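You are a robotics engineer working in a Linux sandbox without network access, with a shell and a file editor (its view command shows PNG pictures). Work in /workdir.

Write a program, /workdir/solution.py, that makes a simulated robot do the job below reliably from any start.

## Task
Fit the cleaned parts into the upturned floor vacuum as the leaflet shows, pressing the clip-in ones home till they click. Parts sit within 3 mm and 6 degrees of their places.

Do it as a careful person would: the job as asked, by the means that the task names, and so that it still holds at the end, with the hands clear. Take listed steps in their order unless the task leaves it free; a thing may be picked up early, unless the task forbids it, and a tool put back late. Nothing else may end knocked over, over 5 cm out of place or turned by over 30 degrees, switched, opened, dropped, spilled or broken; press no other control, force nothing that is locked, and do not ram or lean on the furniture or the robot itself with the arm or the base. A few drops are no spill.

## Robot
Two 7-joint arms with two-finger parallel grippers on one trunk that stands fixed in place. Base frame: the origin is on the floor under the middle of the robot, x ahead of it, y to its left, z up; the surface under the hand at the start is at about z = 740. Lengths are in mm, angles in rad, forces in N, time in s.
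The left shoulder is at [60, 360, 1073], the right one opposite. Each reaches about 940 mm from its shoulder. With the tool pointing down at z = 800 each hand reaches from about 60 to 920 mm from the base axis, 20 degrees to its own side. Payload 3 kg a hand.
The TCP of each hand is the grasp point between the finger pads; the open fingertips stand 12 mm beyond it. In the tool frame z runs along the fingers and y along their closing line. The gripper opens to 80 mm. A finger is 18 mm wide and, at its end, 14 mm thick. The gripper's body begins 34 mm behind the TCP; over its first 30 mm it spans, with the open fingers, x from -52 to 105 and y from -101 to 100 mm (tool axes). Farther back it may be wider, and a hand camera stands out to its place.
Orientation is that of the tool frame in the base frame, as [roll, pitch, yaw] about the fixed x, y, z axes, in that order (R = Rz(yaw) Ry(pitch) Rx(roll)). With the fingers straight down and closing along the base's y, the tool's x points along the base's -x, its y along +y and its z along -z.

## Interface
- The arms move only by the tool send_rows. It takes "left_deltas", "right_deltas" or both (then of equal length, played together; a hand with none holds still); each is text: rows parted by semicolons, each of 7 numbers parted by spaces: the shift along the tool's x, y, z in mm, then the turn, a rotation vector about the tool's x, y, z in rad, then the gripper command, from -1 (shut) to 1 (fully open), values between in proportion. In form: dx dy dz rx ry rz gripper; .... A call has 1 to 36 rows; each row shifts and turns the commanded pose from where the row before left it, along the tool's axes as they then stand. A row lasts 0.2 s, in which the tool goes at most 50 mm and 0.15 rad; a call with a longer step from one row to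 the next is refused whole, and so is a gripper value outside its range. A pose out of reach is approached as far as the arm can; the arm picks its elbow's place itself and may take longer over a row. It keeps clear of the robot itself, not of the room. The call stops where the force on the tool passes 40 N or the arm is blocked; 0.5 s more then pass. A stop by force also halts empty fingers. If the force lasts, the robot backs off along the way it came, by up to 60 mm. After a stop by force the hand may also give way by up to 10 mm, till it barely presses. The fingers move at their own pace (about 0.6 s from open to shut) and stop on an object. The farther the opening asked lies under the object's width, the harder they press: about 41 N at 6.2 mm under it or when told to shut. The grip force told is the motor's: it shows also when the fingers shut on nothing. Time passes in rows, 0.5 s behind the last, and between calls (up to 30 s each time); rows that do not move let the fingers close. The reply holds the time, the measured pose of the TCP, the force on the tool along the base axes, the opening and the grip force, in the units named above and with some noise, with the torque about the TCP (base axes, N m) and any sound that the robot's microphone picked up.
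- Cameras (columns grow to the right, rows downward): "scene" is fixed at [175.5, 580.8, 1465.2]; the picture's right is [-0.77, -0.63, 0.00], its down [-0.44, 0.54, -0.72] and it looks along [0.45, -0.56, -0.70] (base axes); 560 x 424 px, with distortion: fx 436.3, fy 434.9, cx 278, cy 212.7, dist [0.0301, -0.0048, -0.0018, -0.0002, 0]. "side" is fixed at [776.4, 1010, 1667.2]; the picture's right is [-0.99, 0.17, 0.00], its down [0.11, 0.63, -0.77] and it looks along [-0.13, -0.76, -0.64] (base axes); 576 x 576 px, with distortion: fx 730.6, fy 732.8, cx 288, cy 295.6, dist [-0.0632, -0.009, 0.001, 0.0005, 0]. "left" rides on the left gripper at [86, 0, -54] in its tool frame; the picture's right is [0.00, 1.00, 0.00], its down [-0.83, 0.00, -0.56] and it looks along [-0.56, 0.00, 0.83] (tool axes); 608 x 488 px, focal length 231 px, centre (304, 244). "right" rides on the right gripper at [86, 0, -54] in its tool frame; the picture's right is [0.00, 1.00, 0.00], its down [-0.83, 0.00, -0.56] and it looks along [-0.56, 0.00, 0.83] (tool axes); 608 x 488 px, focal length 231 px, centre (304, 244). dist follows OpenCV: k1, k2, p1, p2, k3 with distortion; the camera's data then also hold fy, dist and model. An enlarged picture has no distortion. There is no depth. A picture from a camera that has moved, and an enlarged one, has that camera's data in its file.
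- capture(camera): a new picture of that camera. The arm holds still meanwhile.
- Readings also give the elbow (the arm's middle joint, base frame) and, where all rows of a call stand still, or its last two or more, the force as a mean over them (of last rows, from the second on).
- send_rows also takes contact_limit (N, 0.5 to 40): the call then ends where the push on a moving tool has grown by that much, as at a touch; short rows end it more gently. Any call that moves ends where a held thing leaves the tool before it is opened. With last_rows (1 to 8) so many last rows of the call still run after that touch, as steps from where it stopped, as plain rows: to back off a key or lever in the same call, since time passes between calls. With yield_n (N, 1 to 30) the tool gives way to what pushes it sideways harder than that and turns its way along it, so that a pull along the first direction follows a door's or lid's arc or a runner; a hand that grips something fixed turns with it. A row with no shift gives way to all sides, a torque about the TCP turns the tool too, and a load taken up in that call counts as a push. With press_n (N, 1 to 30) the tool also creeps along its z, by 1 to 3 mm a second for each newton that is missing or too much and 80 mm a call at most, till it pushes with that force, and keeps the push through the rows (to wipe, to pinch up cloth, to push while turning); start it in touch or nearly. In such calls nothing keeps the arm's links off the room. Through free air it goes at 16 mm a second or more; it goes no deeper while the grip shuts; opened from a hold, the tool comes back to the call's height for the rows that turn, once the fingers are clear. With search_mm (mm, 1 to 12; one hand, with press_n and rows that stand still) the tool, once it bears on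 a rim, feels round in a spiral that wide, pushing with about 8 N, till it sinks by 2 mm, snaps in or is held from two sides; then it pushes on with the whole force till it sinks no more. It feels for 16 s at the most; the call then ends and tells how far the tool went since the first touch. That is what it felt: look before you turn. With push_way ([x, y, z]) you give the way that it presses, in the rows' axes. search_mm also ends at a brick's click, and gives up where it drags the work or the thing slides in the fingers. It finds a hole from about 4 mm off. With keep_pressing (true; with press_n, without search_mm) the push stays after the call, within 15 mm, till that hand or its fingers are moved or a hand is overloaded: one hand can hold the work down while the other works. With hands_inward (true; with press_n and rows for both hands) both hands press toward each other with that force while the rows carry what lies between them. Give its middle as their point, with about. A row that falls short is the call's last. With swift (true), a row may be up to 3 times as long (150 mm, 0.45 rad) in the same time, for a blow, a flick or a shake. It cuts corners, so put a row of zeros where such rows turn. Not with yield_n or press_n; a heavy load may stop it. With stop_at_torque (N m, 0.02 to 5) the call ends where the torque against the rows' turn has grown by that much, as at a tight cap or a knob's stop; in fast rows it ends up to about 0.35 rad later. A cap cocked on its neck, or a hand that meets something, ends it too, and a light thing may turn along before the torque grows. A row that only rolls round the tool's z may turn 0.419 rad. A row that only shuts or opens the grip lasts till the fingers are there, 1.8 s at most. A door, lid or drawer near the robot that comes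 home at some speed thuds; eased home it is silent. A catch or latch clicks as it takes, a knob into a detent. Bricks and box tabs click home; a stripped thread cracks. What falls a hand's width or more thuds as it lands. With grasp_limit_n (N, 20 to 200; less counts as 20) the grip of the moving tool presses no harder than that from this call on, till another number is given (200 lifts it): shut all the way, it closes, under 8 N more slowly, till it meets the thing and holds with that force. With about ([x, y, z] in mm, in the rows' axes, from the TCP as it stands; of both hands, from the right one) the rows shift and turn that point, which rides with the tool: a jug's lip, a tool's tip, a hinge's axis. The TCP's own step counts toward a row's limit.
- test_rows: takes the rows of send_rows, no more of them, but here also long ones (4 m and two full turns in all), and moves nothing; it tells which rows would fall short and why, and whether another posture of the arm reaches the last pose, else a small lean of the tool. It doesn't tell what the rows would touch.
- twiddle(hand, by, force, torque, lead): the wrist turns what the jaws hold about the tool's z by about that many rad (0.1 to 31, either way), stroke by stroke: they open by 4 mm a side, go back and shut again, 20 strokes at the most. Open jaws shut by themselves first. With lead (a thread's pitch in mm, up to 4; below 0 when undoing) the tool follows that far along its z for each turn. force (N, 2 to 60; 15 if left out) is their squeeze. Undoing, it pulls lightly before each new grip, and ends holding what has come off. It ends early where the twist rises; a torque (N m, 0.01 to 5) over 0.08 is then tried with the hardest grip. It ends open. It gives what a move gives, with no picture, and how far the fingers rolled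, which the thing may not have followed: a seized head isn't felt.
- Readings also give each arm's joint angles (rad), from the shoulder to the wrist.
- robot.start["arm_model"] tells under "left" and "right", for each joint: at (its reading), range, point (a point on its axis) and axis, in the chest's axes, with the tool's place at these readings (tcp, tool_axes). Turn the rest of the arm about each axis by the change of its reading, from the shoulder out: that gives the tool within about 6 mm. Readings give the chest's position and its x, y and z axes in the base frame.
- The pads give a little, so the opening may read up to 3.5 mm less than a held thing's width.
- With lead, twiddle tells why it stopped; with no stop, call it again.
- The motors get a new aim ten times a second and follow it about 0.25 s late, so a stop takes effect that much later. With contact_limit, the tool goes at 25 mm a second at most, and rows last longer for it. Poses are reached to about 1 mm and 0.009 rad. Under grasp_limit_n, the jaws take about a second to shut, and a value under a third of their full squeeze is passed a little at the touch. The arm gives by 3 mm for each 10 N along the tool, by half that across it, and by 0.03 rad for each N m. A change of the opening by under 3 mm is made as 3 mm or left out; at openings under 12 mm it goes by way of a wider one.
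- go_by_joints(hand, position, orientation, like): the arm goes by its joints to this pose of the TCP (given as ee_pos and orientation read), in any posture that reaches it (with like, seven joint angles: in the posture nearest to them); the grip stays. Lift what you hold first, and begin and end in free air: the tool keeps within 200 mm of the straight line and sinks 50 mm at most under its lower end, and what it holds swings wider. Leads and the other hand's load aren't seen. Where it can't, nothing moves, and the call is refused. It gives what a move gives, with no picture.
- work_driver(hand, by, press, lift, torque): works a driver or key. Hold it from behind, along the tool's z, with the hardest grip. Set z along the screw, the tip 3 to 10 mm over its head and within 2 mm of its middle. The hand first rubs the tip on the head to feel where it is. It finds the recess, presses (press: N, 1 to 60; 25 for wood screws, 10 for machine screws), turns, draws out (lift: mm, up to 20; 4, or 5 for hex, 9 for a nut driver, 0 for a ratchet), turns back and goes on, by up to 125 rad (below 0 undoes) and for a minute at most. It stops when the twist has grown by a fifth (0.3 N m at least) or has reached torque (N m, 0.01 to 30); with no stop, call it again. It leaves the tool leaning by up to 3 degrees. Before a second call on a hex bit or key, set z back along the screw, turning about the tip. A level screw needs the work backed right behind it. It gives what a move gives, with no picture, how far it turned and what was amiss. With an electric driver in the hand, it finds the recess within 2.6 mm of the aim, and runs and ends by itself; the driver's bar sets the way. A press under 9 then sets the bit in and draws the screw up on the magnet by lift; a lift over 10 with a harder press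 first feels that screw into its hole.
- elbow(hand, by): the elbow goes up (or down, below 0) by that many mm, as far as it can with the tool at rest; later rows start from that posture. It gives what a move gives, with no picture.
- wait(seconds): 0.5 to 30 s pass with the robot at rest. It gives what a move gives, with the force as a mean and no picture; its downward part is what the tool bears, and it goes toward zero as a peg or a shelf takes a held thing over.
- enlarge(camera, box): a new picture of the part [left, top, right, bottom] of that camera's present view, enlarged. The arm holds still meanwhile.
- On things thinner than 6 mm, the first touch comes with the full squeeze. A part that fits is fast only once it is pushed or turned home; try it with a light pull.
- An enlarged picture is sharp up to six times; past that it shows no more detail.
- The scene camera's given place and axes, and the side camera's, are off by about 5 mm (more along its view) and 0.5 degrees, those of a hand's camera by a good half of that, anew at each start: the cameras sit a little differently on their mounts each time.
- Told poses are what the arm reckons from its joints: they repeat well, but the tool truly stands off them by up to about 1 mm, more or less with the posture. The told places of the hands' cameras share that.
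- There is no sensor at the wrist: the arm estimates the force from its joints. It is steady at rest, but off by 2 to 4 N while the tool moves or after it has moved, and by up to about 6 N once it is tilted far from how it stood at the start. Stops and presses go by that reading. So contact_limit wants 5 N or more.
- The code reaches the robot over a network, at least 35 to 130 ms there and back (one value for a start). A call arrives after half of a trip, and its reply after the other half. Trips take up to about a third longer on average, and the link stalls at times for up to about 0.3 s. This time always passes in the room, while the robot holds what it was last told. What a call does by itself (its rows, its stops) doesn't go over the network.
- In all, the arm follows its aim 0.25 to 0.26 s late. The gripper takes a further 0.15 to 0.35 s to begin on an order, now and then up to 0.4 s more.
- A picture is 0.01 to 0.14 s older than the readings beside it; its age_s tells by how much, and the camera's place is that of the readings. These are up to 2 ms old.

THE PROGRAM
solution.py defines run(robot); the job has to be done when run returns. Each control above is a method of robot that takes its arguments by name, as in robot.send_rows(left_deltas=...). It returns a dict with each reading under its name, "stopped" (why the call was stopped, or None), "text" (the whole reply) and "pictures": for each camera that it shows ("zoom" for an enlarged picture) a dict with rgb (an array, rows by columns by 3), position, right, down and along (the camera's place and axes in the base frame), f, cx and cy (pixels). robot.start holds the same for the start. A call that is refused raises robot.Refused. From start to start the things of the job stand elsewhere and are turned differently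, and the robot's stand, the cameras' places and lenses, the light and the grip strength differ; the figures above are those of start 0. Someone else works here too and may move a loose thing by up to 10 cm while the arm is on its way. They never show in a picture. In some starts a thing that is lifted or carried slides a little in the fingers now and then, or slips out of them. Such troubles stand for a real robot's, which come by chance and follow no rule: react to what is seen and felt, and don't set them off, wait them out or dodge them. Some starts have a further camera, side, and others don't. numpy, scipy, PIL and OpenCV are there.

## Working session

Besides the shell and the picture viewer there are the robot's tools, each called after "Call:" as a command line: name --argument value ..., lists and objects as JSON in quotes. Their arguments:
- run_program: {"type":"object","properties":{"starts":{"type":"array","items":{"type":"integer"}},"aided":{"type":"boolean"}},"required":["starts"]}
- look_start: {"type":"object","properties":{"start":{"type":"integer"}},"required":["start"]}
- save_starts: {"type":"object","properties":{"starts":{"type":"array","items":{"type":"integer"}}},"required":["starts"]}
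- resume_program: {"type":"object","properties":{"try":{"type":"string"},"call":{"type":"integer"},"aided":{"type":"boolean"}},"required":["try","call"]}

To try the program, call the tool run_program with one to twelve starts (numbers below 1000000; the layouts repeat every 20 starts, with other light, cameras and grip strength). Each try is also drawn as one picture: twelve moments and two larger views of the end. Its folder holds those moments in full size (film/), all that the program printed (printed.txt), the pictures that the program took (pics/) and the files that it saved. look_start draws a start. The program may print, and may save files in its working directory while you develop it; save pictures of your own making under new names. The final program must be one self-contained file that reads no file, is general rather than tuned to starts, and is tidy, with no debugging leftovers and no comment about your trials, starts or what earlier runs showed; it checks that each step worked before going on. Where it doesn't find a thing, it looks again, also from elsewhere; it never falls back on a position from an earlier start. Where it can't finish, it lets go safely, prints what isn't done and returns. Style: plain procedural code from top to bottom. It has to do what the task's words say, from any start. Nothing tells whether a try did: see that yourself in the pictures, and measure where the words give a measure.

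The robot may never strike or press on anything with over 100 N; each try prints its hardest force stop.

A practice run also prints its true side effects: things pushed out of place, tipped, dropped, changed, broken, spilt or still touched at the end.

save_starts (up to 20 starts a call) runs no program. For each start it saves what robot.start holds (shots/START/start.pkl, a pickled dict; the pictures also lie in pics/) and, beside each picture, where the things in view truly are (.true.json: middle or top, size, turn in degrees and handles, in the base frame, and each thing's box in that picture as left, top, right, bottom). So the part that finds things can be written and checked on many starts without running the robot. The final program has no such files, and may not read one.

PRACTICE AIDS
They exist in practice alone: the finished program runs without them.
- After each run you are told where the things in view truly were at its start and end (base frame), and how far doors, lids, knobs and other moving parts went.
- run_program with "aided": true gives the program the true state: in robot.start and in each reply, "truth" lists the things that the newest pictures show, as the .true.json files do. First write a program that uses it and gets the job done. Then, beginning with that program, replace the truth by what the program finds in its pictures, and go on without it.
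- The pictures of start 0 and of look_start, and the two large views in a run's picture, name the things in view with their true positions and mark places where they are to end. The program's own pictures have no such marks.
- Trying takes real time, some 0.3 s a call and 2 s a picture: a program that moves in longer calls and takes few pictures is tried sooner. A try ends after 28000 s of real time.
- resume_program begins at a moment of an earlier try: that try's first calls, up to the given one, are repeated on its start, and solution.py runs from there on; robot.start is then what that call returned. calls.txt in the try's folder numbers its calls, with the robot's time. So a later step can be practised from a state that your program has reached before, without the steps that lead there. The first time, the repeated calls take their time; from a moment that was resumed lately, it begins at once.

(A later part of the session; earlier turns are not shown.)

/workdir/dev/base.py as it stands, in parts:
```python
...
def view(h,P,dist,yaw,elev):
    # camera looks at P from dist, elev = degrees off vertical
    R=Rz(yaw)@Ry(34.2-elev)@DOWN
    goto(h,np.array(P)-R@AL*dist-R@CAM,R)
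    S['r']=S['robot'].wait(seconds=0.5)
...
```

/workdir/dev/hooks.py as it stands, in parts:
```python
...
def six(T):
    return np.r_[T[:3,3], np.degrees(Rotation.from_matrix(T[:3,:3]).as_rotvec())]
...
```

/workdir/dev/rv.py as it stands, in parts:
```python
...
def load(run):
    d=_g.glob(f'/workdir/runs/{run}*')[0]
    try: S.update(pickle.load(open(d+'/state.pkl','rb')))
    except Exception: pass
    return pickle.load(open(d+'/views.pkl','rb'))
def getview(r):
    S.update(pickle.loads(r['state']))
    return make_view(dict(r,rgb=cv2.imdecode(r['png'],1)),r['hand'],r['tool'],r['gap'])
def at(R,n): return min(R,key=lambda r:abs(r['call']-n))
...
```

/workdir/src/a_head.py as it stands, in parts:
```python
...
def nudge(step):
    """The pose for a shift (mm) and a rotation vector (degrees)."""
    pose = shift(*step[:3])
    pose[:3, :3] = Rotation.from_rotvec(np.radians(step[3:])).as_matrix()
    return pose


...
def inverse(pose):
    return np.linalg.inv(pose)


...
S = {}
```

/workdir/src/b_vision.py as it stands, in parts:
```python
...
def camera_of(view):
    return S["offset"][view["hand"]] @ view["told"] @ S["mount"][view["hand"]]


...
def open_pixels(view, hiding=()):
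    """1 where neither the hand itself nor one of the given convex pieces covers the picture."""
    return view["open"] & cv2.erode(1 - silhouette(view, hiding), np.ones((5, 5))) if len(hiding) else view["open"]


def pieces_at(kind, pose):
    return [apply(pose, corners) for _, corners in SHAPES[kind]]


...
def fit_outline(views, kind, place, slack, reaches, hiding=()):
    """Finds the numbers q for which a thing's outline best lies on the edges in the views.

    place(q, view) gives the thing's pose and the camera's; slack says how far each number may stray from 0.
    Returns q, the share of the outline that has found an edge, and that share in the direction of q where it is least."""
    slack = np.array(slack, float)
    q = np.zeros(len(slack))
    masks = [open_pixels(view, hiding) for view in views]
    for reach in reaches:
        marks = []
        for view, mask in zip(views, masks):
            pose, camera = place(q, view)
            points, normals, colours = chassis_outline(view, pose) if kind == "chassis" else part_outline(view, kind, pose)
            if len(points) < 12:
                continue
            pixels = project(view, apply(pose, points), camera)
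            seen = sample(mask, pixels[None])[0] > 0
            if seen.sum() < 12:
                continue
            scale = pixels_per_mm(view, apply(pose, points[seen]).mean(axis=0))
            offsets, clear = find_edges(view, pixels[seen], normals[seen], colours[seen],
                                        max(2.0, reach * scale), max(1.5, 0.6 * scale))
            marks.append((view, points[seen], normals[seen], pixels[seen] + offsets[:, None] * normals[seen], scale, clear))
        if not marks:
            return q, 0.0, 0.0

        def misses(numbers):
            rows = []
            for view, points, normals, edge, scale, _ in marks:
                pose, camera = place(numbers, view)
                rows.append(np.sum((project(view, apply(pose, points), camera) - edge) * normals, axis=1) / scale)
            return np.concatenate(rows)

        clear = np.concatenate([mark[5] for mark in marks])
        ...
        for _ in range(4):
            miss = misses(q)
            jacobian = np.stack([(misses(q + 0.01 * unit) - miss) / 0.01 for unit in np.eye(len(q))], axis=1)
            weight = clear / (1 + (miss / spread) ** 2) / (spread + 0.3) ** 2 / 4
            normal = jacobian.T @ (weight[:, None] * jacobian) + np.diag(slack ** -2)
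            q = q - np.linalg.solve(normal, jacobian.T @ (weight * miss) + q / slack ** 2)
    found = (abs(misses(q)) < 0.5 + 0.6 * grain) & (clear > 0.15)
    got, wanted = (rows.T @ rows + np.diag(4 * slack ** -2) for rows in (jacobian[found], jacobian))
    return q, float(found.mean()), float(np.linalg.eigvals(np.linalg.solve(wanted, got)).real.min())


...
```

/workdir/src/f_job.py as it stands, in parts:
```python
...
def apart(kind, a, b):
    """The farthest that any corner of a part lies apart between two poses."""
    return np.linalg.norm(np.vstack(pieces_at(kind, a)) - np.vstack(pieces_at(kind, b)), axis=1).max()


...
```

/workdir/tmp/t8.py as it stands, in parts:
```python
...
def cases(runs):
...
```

View /workdir/tmp/a.png

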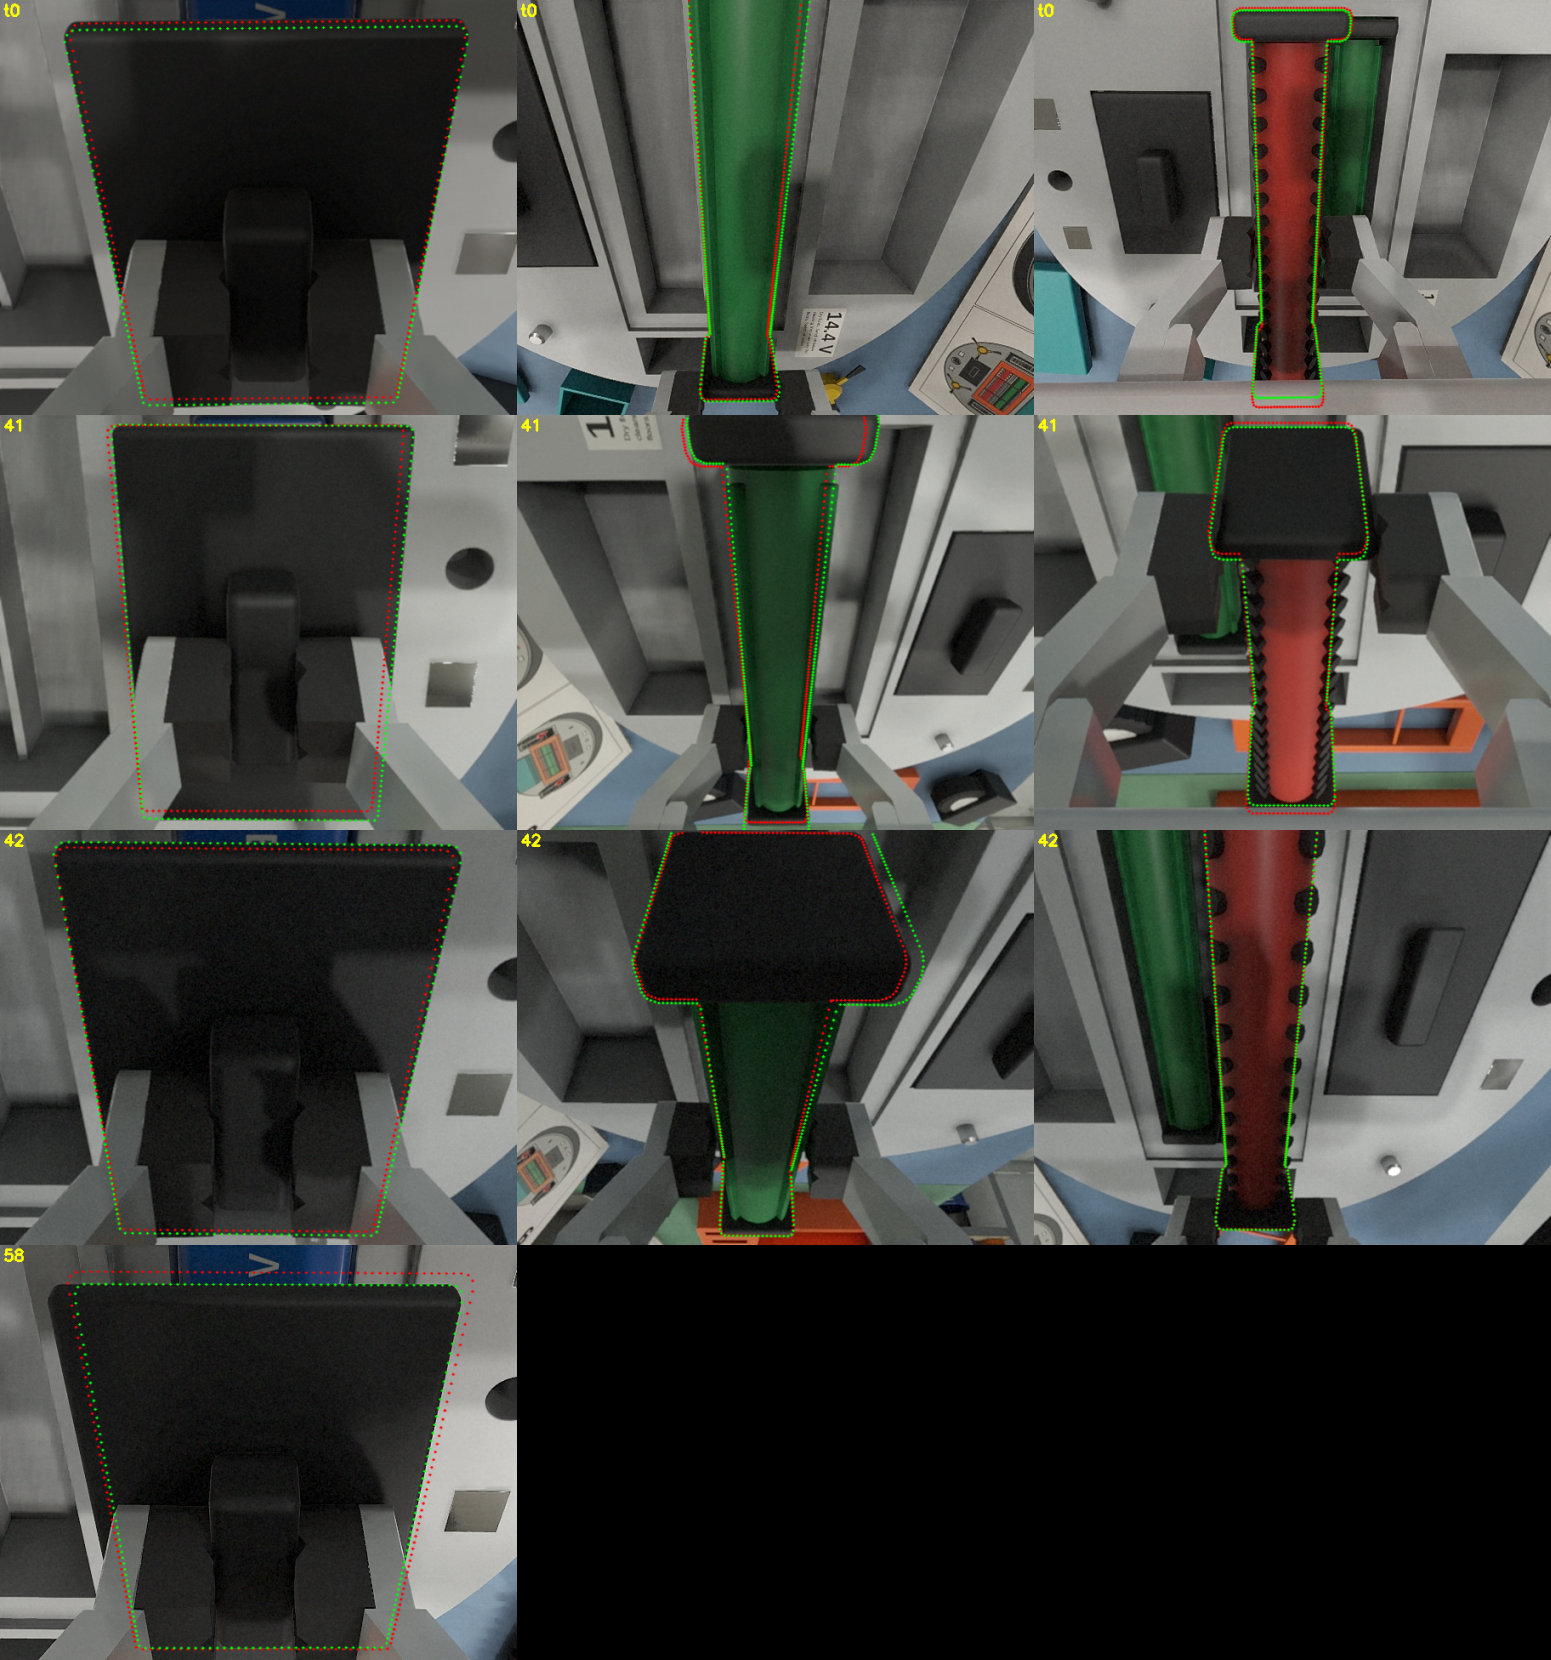

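```bash
cd /workdir && python3 - <<'E'
s=open('src/b_vision.py').read()
s=s.replace("""    slack = np.array(slack, float)
""","""    slack = np.r_[slack, 0.3]  # the last number lets the outline grow or shrink a little
""")
s=s.replace("pose, camera = place(q, view)","pose, camera = place(q[:-1], view)")
s=s.replace("pose, camera = place(numbers, view)","pose, camera = place(numbers[:-1], view)")
s=s.replace("return np.concatenate(rows)\n","return np.concatenate(rows) + numbers[-1]\n")
s=s.replace("return q, 0.0, 0.0","return q[:-1], 0.0, 0.0")
s=s.replace("    return q, float(found.mean())","    S['grown'] = q[-1]  #DEV\n    return q[:-1], float(found.mean())")
open('src/b_vision.py','w').write(s)
E
cat > tmp/t9.py <<'E'
exec(open('/workdir/tmp/t8.py').read().split("if __name__")[0])
rng=np.random.default_rng(0)
for run,kind,held,r0,r1 in sorted(cases(['010_start0','012_start41','012_start42','012_start58']),key=lambda c:c[1]):
    v=getview(r1)
    def fit(h,slack,reaches):
        q,s,w=fit_outline([v],kind,lambda q,view:(view['tool']@nudge(q)@h,camera_of(view)),slack,reaches); return nudge(q)@h,s,w
    T=[.35,1.5,.35,.3,.4,.4]; W=[4,1.5,4,.3,5,.4]
    h0,s0,w0=fit(held,T,(3,2,1.2)); g0=S['grown']; h1,s1,w1=fit(held,W,(7,5,3,2,1.2)); g1=S['grown']
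    out=''
    for d in ((4,0,0),(0,-4,0),(-3,0,5),(0,0,-7)):
        hh=nudge(np.array([d[0],0,d[1],0,d[2],0.]))@held
        a,sa,_=fit(hh,T,(3,2,1.2)); b,sb,_=fit(hh,W,(7,5,3,2,1.2)); out+=f" | {sa:.1f} {sb:.1f} e{apart(kind,a,h0):.0f}/{apart(kind,b,h0):.0f}"
    print(run[-2:],f"{kind[:7]:7s} T {s0:.2f} g{g0:.1f}",six(h0@inverse(held))[[0,1,2,4]].round(1),f"W {s1:.2f} g{g1:.1f}",six(h1@inverse(held))[[0,2,4]].round(1),out)
E
python3 tmp/t9.py
```

```text
t0 battery T 0.80 g0.2 [-0.1 -0.1 -0.2 -0.1] W 0.95 g0.0 [ 0.9 -1.3 -0.9]  | 0.4 1.0 e4/2 | 0.4 1.0 e4/2 | 0.3 0.9 e4/2 | 0.6 0.9 e5/2
41 battery T 0.78 g0.1 [-0.1  1.5 -0.2  0. ] W 0.95 g0.0 [ 0.7 -1.5 -0.7]  | 0.3 1.0 e4/2 | 0.5 1.0 e4/2 | 0.4 0.9 e4/2 | 0.6 0.9 e5/2
42 battery T 1.00 g0.1 [-0.3 -0.  -0.4 -0.1] W 1.00 g0.0 [ 0.1 -0.7 -0.7]  | 0.1 1.0 e5/1 | 0.1 1.0 e4/1 | 0.6 1.0 e3/0 | 0.9 1.0 e3/1
58 battery T 0.05 g0.0 [ 0.  -0.1  0.   0. ] W 0.98 g0.1 [3.1 0.3 1.4]  | 1.0 1.0 e4/4 | 0.4 1.0 e4/4 | 0.0 1.0 e3/4 | 0.4 1.0 e4/4
t0 bristle T 0.56 g-0.1 [-0.3 -0.4 -0.1  0. ] W 0.58 g-0.1 [-0.6  0.8  0.9]  | 0.3 0.6 e4/1 | 0.5 0.5 e4/3 | 0.2 0.6 e7/7 | 0.4 0.5 e9/3
41 bristle T 0.35 g-0.1 [-0.1  0.9 -0.1 -0.1] W 0.56 g-0.1 [-1.3 -0.6  1.5]  | 0.5 0.4 e4/7 | 0.3 0.6 e4/4 | 0.6 0.5 e13/16 | 0.2 0.6 e18/2
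42 bristle T 0.42 g0.0 [-0.   0.1 -0.  -0. ] W 0.42 g0.0 [ 0.1 -0.2 -0.1]  | 0.4 0.5 e4/3 | 0.4 0.4 e4/2 | 0.3 0.5 e13/3 | 0.3 0.4 e18/3
t0 brush   T 0.15 g0.1 [-0.   0.2 -0.   0. ] W 0.65 g-0.1 [-2.4 -1.2 -1.3]  | 0.2 0.6 e4/3 | 0.5 0.6 e4/3 | 0.2 0.6 e4/4 | 0.3 0.6 e5/6
t0 brush   T 0.41 g0.0 [-0.1 -0.  -0.2 -0. ] W 0.81 g-0.1 [-1.1 -0.5 -1.3]  | 0.2 0.8 e4/2 | 0.2 0.8 e4/1 | 0.6 0.8 e4/2 | 0.6 0.8 e4/3
t0 caster  T 0.48 g0.0 [0.1 0.3 0.1 0. ] W 0.46 g0.0 [ 1.4 -0.5 -0.6]  | 0.1 0.5 e4/3 | 0.0 0.5 e4/2 | 0.1 0.5 e3/2 | 0.2 0.5 e3/2
t0 cover   T 0.73 g0.3 [-0.  -0.3 -0.2 -0. ] W 0.83 g0.0 [ 0.  -1.4  0.3]  | 0.7 0.7 e4/5 | 0.3 0.8 e4/2 | 0.4 0.7 e4/1 | 0.4 0.8 e6/2
41 cover   T 0.91 g0.3 [-0.1  1.3 -0.2  0.1] W 0.96 g0.0 [ 1.  -1.7 -0.5]  | 0.8 1.0 e4/2 | 0.6 1.0 e4/2 | 0.5 1.0 e5/2 | 0.7 1.0 e6/2
42 cover   T 0.81 g0.4 [ 0.2  0.4  0.  -0.1] W 0.81 g0.0 [ 1.3 -1.2 -0.3]  | 0.7 0.8 e4/2 | 0.3 0.8 e4/2 | 0.3 0.8 e4/2 | 0.5 0.8 e6/2
58 cover   T 0.26 g-0.1 [-0.1 -1.  -0.1  0.1] W 0.88 g0.1 [-0.6 -1.6  1.4]  | 0.3 0.9 e4/3 | 0.7 0.9 e4/3 | 0.3 1.0 e4/3 | 0.2 0.9 e6/4
t0 cup     T 0.96 g-0.3 [-0.5  0.6 -0.4 -0.1] W 0.95 g-0.2 [-1.  -0.3  0.4]  | 0.2 0.9 e5/1 | 0.5 0.9 e4/1 | 0.7 1.0 e3/1 | 0.5 1.0 e6/1
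42 cup     T 1.00 g-0.1 [0.1 0.1 0.2 0.1] W 1.00 g-0.0 [-0.1  0.4  0.2]  | 0.3 1.0 e4/0 | 0.3 1.0 e4/0 | 0.7 1.0 e4/0 | 0.1 1.0 e6/0
t0 filter  T 0.70 g0.5 [ 0.3 -0.3  0.1  0.1] W 0.74 g0.1 [ 2.4 -1.6  0.4]  | 0.3 0.7 e4/3 | 0.3 0.7 e4/4 | 0.4 0.7 e4/4 | 0.2 0.7 e5/3
42 filter  T 0.57 g0.1 [-0.1  0.1 -0.1 -0.1] W 0.57 g0.0 [ 0.3 -0.8  0.3]  | 0.2 0.6 e4/2 | 0.3 0.6 e4/4 | 0.4 0.6 e3/3 | 0.1 0.6 e5/2
t0 guard   T 0.80 g-0.0 [-0.   0.  -0.2  0. ] W 0.79 g-0.0 [-0.  -0.3  0. ]  | 0.6 0.8 e4/0 | 0.7 0.8 e3/0 | 0.2 0.8 e8/0 | 0.4 0.8 e10/0
42 guard   T 0.91 g0.1 [-0.   0.2  0.2 -0.1] W 0.97 g0.2 [-0.2  0.7 -0. ]  | 0.6 1.0 e4/1 | 0.5 1.0 e4/1 | 0.4 1.0 e8/1 | 0.4 1.0 e10/1
t0 lid     T 0.92 g0.1 [-0.4 -0.2 -0.5 -0.1] W 0.92 g-0.0 [-0.4 -0.9 -0.2]  | 0.7 0.9 e5/1 | 0.4 0.9 e4/1 | 0.2 0.9 e6/1 | 0.2 0.9 e8/1
42 lid     T 0.86 g-0.0 [ 0.2  0.2  0.2 -0.3] W 0.87 g0.0 [ 0.2  0.3 -0.5]  | 0.7 0.9 e4/0 | 0.3 0.9 e5/0 | 0.1 0.9 e6/0 | 0.4 0.9 e7/0
t0 rubber  T 0.96 g0.6 [ 0.1  0.8 -0.1  0.4] W 0.96 g0.2 [ 2.1 -1.9  1.4]  | 0.9 1.0 e4/6 | 0.9 1.0 e4/6 | 0.8 1.0 e11/5 | 0.5 1.0 e19/5
41 rubber  T 0.56 g0.2 [ 0.2  0.6 -0.1 -0.2] W 0.84 g0.2 [ 0.4 -4.8 -2.2]  | 0.4 0.7 e4/8 | 0.7 0.9 e4/9 | 0.4 0.8 e9/6 | 0.5 0.9 e11/8
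42 rubber  T 0.51 g0.2 [ 0.2  0.  -0.1  0.2] W 0.35 g-0.0 [ 1.6 -1.8  0.7]  | 0.2 0.3 e4/3 | 0.4 0.4 e4/8 | 0.1 0.3 e8/8 | 0.2 0.4 e10/8
t0 wheel   T 1.00 g-0.1 [ 0.   0.1  0.1 -0. ] W 1.00 g-0.1 [-0.2  0.4  0.9]  | 0.0 1.0 e4/0 | 0.0 1.0 e4/0 | 0.1 1.0 e6/3 | 1.0 1.0 e4/3
t0 wheel   T 0.57 g0.1 [ 0.  -0.1 -0.1  0. ] W 0.58 g-0.1 [ 2.  -1.1 -0.5]  | 0.5 0.6 e4/4 | 0.3 0.6 e4/3 | 0.4 0.6 e4/6 | 0.4 0.6 e8/4
t0 wheel   T 1.00 g0.2 [ 0.2 -0.3  0.1 -0.1] W 1.00 g-0.0 [ 0.9 -0.3 -0.4]  | 0.1 1.0 e4/1 | 0.2 1.0 e4/1 | 0.1 1.0 e5/1 | 0.6 1.0 e4/1
t0 wheel   T 0.96 g-0.0 [ 0.4 -0.2  0.5 -0.1] W 0.95 g-0.1 [0.5 0.5 0.5]  | 0.5 1.0 e4/1 | 0.0 1.0 e5/1 | 0.0 1.0 e6/3 | 0.7 1.0 e4/2
t0 wheel   T 0.57 g-0.1 [-0.1  1.4 -0.1 -0.1] W 0.79 g-0.1 [-0.8 -1.  -0.6]  | 0.5 0.8 e4/3 | 0.7 0.8 e4/2 | 0.6 0.8 e4/3 | 0.6 0.8 e7/4
```

```bash
cd /workdir && cat > tmp/t10.py <<'E'
exec(open('/workdir/tmp/t8.py').read().split("if __name__")[0])
for run,hand,hov in (('012_start58','right',(88,117)),('012_start41','right',(85,114))):
    R=load(run); C=list(cases([run]))
    cal=[getview(r) for r in R if 40<r['call']<=52]; far=[getview(r) for r in R if r['call']<=40 and r['hand']==hand]; hv=[getview(at(R,n)) for n in hov]
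    for v,c in zip(hv,C): v['open']=open_pixels(v,pieces_at(c[1],v['tool']@c[2]))
    ch=S['chassis']; print(run,six(S['mount'][hand]).round(2))
    for name,views in (('cal',cal),('cal+hover',cal+hv),('cal+far',cal+far),('all',cal+hv+far),('hover+far',hv+far)):
        q,s,_=fit_outline(views,'chassis',lambda q,v:(ch@nudge(q[:6]),v['told']@nudge(q[6:])),[8, 8, 5, .2, .2, 4, 3, 3, 3, .4, .4, .4], (7, 5, 3, 2, 1.2, 1))
        out=''
        for _,kind,held,r0,r1 in C[:2]:
            v=getview(r1); S['mount']=dict(S['mount']); S['mount'][hand]=nudge(q[6:])
            q1,s1,w=fit_outline([v],kind,lambda q,view:(view['tool']@nudge(q)@held,camera_of(view)),[4,1.5,4,.3,5,.4],(7,5,3,2,1.2)); out+=f' {kind} {q1[[0,1,2,4]].round(1)}'
        print(f'{name:10s}',six(ch@nudge(q[:6]))[[0,1,2,5]].round(1),q[6:].round(2),round(s,2),out)
E
python3 tmp/t10.py
```

```text
012_start58 [-1.04 -1.34  3.42  0.28  0.56 -0.21]
cal        [591.2 140.4 799.3 -89.5] [-1.33 -1.28  3.34  0.28  0.61 -0.29] 0.99  battery [ 3.1 -1.1  0.2  1.4] cover [-0.6 -2.1 -1.6  1.5]
cal+hover  [591.  140.4 798.9 -89.8] [-0.11 -1.86  3.69  0.24  0.41 -0.11] 0.99  battery [ 3.3 -0.4  0.7  1.5] cover [-0.3 -1.3 -1.2  1.3]
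cal+far    [591.2 140.4 799.4 -90. ] [ 0.32 -0.82  3.28  0.36  0.32  0.06] 0.96  battery [ 2.8 -0.3 -0.   1.5] cover [-0.9 -1.1 -1.7  1.8]
all        [591.1 140.3 798.7 -90. ] [ 0.35 -1.57  3.89  0.32  0.31  0.08] 0.96  battery [ 3.1 -0.3  0.8  1.6] cover [-0.5 -1.1 -1.5  0.5]
hover+far  [590.9 140.3 798.8 -90. ] [ 0.38 -1.46  3.78  0.35  0.31  0.07] 0.92  battery [ 3.1 -0.3  0.7  1.6] cover [-0.5 -1.  -1.6  0.5]
012_start41 [-0.07 -1.38 -0.67  0.12 -0.18  0.1 ]
cal        [521.4 167.4 798.7 -91.4] [ 0.31 -0.95 -0.78  0.2  -0.25  0.22] 0.98  battery [ 0.5  1.6 -1.7 -0.7] cover [ 0.8  1.4 -1.9 -0.4]
cal+hover  [521.4 167.4 798.8 -91.1] [-1.09 -0.8  -0.85  0.22 -0.   -0.02] 0.97  battery [ 0.4  0.7 -1.8 -0.7] cover [ 0.7  0.6 -2.  -0.4]
cal+far    [521.4 167.3 798.7 -91.1] [-0.74 -0.66 -0.97  0.25 -0.06  0.06] 0.93  battery [ 0.3  1.  -1.9 -0.6] cover [ 0.7  0.8 -2.1 -0.4]
all        [521.4 167.3 798.8 -91.1] [-0.98 -0.68 -0.84  0.25 -0.02  0.06] 0.93  battery [ 0.3  0.8 -1.8 -0.6] cover [ 0.6  0.6 -2.  -0.4]
hover+far  [521.2 167.3 798.6 -91.1] [-0.67 -0.72 -0.64  0.28 -0.03  0.05] 0.86  battery [ 0.3  1.1 -1.6 -0.6] cover [ 0.6  0.9 -1.8 -0.3]
```

```bash
cd /workdir && wc -l src/*.py dev/*.py && cat src/a_head.py
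```

```text
  118 src/a_head.py
  238 src/b_vision.py
  247 src/c_find.py
  127 src/d_move.py
  209 src/e_plan.py
  373 src/f_job.py
   48 dev/base.py
   11 dev/build.py
   34 dev/colstat.py
   64 dev/fit0.py
   14 dev/fit_ch.py
   64 dev/fit_parts.py
   63 dev/hooks.py
   13 dev/mont.py
   12 dev/rec_survey.py
   21 dev/rect.py
   30 dev/rv.py
   20 dev/s1.py
   20 dev/s2.py
   20 dev/s3.py
   28 dev/s4.py
   12 dev/tp.py
   10 dev/truth_survey.py
   15 dev/x1.py
 1811 total
"""Fits the loose parts into the upturned floor vacuum in the order of its leaflet.

Lengths are in mm and angles in degrees. Poses are 4 x 4 matrices. A part's own frame has its
origin under its middle and lies parallel to the chassis' frame once the part is fitted.
"""
import cv2
import numpy as np
from scipy.ndimage import gaussian_filter1d
from scipy.spatial.transform import Rotation


# ---------------------------------------------------------------- poses and shapes

def shift(x=0.0, y=0.0, z=0.0):
    pose = np.eye(4)
    pose[:3, 3] = x, y, z
    return pose


def turn(axis, degrees):
    i, j = {"x": (1, 2), "y": (2, 0), "z": (0, 1)}[axis]
    pose = np.eye(4)
    pose[i, i] = pose[j, j] = np.cos(np.radians(degrees))
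    pose[j, i] = np.sin(np.radians(degrees))
    pose[i, j] = -pose[j, i]
    return pose


def nudge(step):
    """The pose for a shift (mm) and a rotation vector (degrees)."""
    pose = shift(*step[:3])
    pose[:3, :3] = Rotation.from_rotvec(np.radians(step[3:])).as_matrix()
    return pose


def apply(pose, points):
    return np.asarray(points, float) @ pose[:3, :3].T + pose[:3, 3]


def inverse(pose):
    return np.linalg.inv(pose)


def angle_between(a, b):
    return np.degrees(np.arccos(np.clip((np.trace(a[:3, :3].T @ b[:3, :3]) - 1) / 2, -1, 1)))


def block(x, y, length, width, bottom, top, rounding=0.0):
    """The corners of a box with rounded edges."""
    octant = [[1, 0, 0], [0, 1, 0], [0, 0, 1], [.71, .71, 0], [.71, 0, .71], [0, .71, .71], [.58, .58, .58]]
    half = np.array([length, width, top - bottom]) / 2
    corner = half - rounding + rounding * np.array(octant if rounding else octant[:1])
    signs = [(a, b, c) for a in (-1, 1) for b in (-1, 1) for c in (-1, 1)]
    return np.vstack([corner * s for s in signs]) + [x, y, (bottom + top) / 2]


def lathe(*profile, sides=36):
    """The corners of a body of revolution about z, from (radius, z) pairs."""
    around = np.linspace(0, 2 * np.pi, sides, endpoint=False)
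    return np.vstack([np.c_[r * np.cos(around), r * np.sin(around), np.full(sides, z)] for r, z in profile])


def axle(radius, length, height):
    return apply(shift(z=height) @ turn("y", 90), lathe((radius, -length / 2), (radius, length / 2)))


def roller_shape(colour):
    return [("black", block(x, 0, 7, 28, 0, 28, 2)) for x in (-69.5, 69.5)] + [(colour, axle(10.5, 132, 14))]


def brush_shape():
    tuft = np.array([(r, s * w, z) for r, w in ((22, 1.6), (40, 4)) for s in (-1, 1) for z in (10.5, 12)])
    pieces = [("yellow", lathe((12, 0), (12, 13.5), (9, 16)))]
    for arm in (turn("z", a) for a in (0, 120, 240)):
        pieces += [("yellow", apply(arm, block(16.5, 0, 11, 4, 9.5, 12.5))), ("black", apply(arm, tuft))]
    return pieces


SHAPES = {
    "battery": [("blue", block(0, 0, 72, 30, 0, 20.6, 2))],
    "cover": [("black", block(0, 0, 86, 50, 0, 3, 1)), ("black", block(0, 0, 36, 12, 2, 14, 2))],
    "rubber roller": roller_shape("green"),
    "bristle roller": roller_shape("red"),
    "guard": [("orange", block(0, y, 166, 10, 0, 12, 1.5)) for y in (-36, 36)]
    + [("orange", block(x, 0, 18, 66, 4.5, 12, 1.5)) for x in (-74, 74)]
    + [("orange", block(x, 0, 2.2, 66, 9, 11.2, 0.6)) for x in (-28, 28)],
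    "cup": [("teal", block(0, 0, 118, 50, 0, 44, 0.8))],
    "filter": [("white", block(0, 0, 39, 42, 0, 35, 2))],
    "lid": [("teal", block(0, 0, 118, 50, 4.6, 13, 1.5)), ("teal", block(0, 0, 111, 43, 0, 5))],
    "wheel": [("black", block(0, 0, 30, 76, 0, 34, 2)), ("black", axle(28.6, 15, 32)),
              ("white", axle(17, 17, 32))],
    "brush": brush_shape(),
    "caster": [("white", lathe((11, 13), (12, 14), (12, 25), (11, 26))), ("steel", lathe((4, 0), (5, 1), (5, 13))),
               ("black", lathe((8.9, 26), (7.8, 30.3), (4.5, 33.7), (0.1, 34.9)))],
}

CHASSIS_RADIUS, DECK_HEIGHT = 135, 58
POCKETS = [(-104, 8, 31.4, 77.4, 0), (104, 8, 31.4, 77.4, 0), (0, 85, 119.8, 51.8, 0), (0, 8, 167.7, 83.7, 0),
           (0, 8, 148, 62, -3), (0, -64, 87.7, 51.7, 0), (0, -64, 73.8, 31.9, -3)]

# The leaflet's order: the part, where it sits in the chassis or the cup, and how many turns of it look alike.
STEPS = [("battery", "chassis", (0, -64, -24.5), 2),
         ("cover", "chassis", (0, -64, -3), 2),
         ("rubber roller", "chassis", (0, 24.25, -27), 2),
         ("bristle roller", "chassis", (0, -8.25, -27), 2),
         ("guard", "chassis", (0, 8, -3), 2),
         ("cup", "chassis", (0, 85, -35.5), 1),
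         ("filter", "cup", (35.8, 0, 2.4), 2),
         ("lid", "cup", (0, 0, 39.2), 1),
         ("wheel", "chassis", (-104, 8, -34), 2),
         ("wheel", "chassis", (104, 8, -34), 2),
         ("caster", "chassis", (0, -113, -13), 24),
         ("brush", "chassis", (-82, -78, 0), 3),
         ("brush", "chassis", (82, -78, 0), 3)]

HANDS = ("left", "right")
DOWN = turn("y", 180)
S = {}
```

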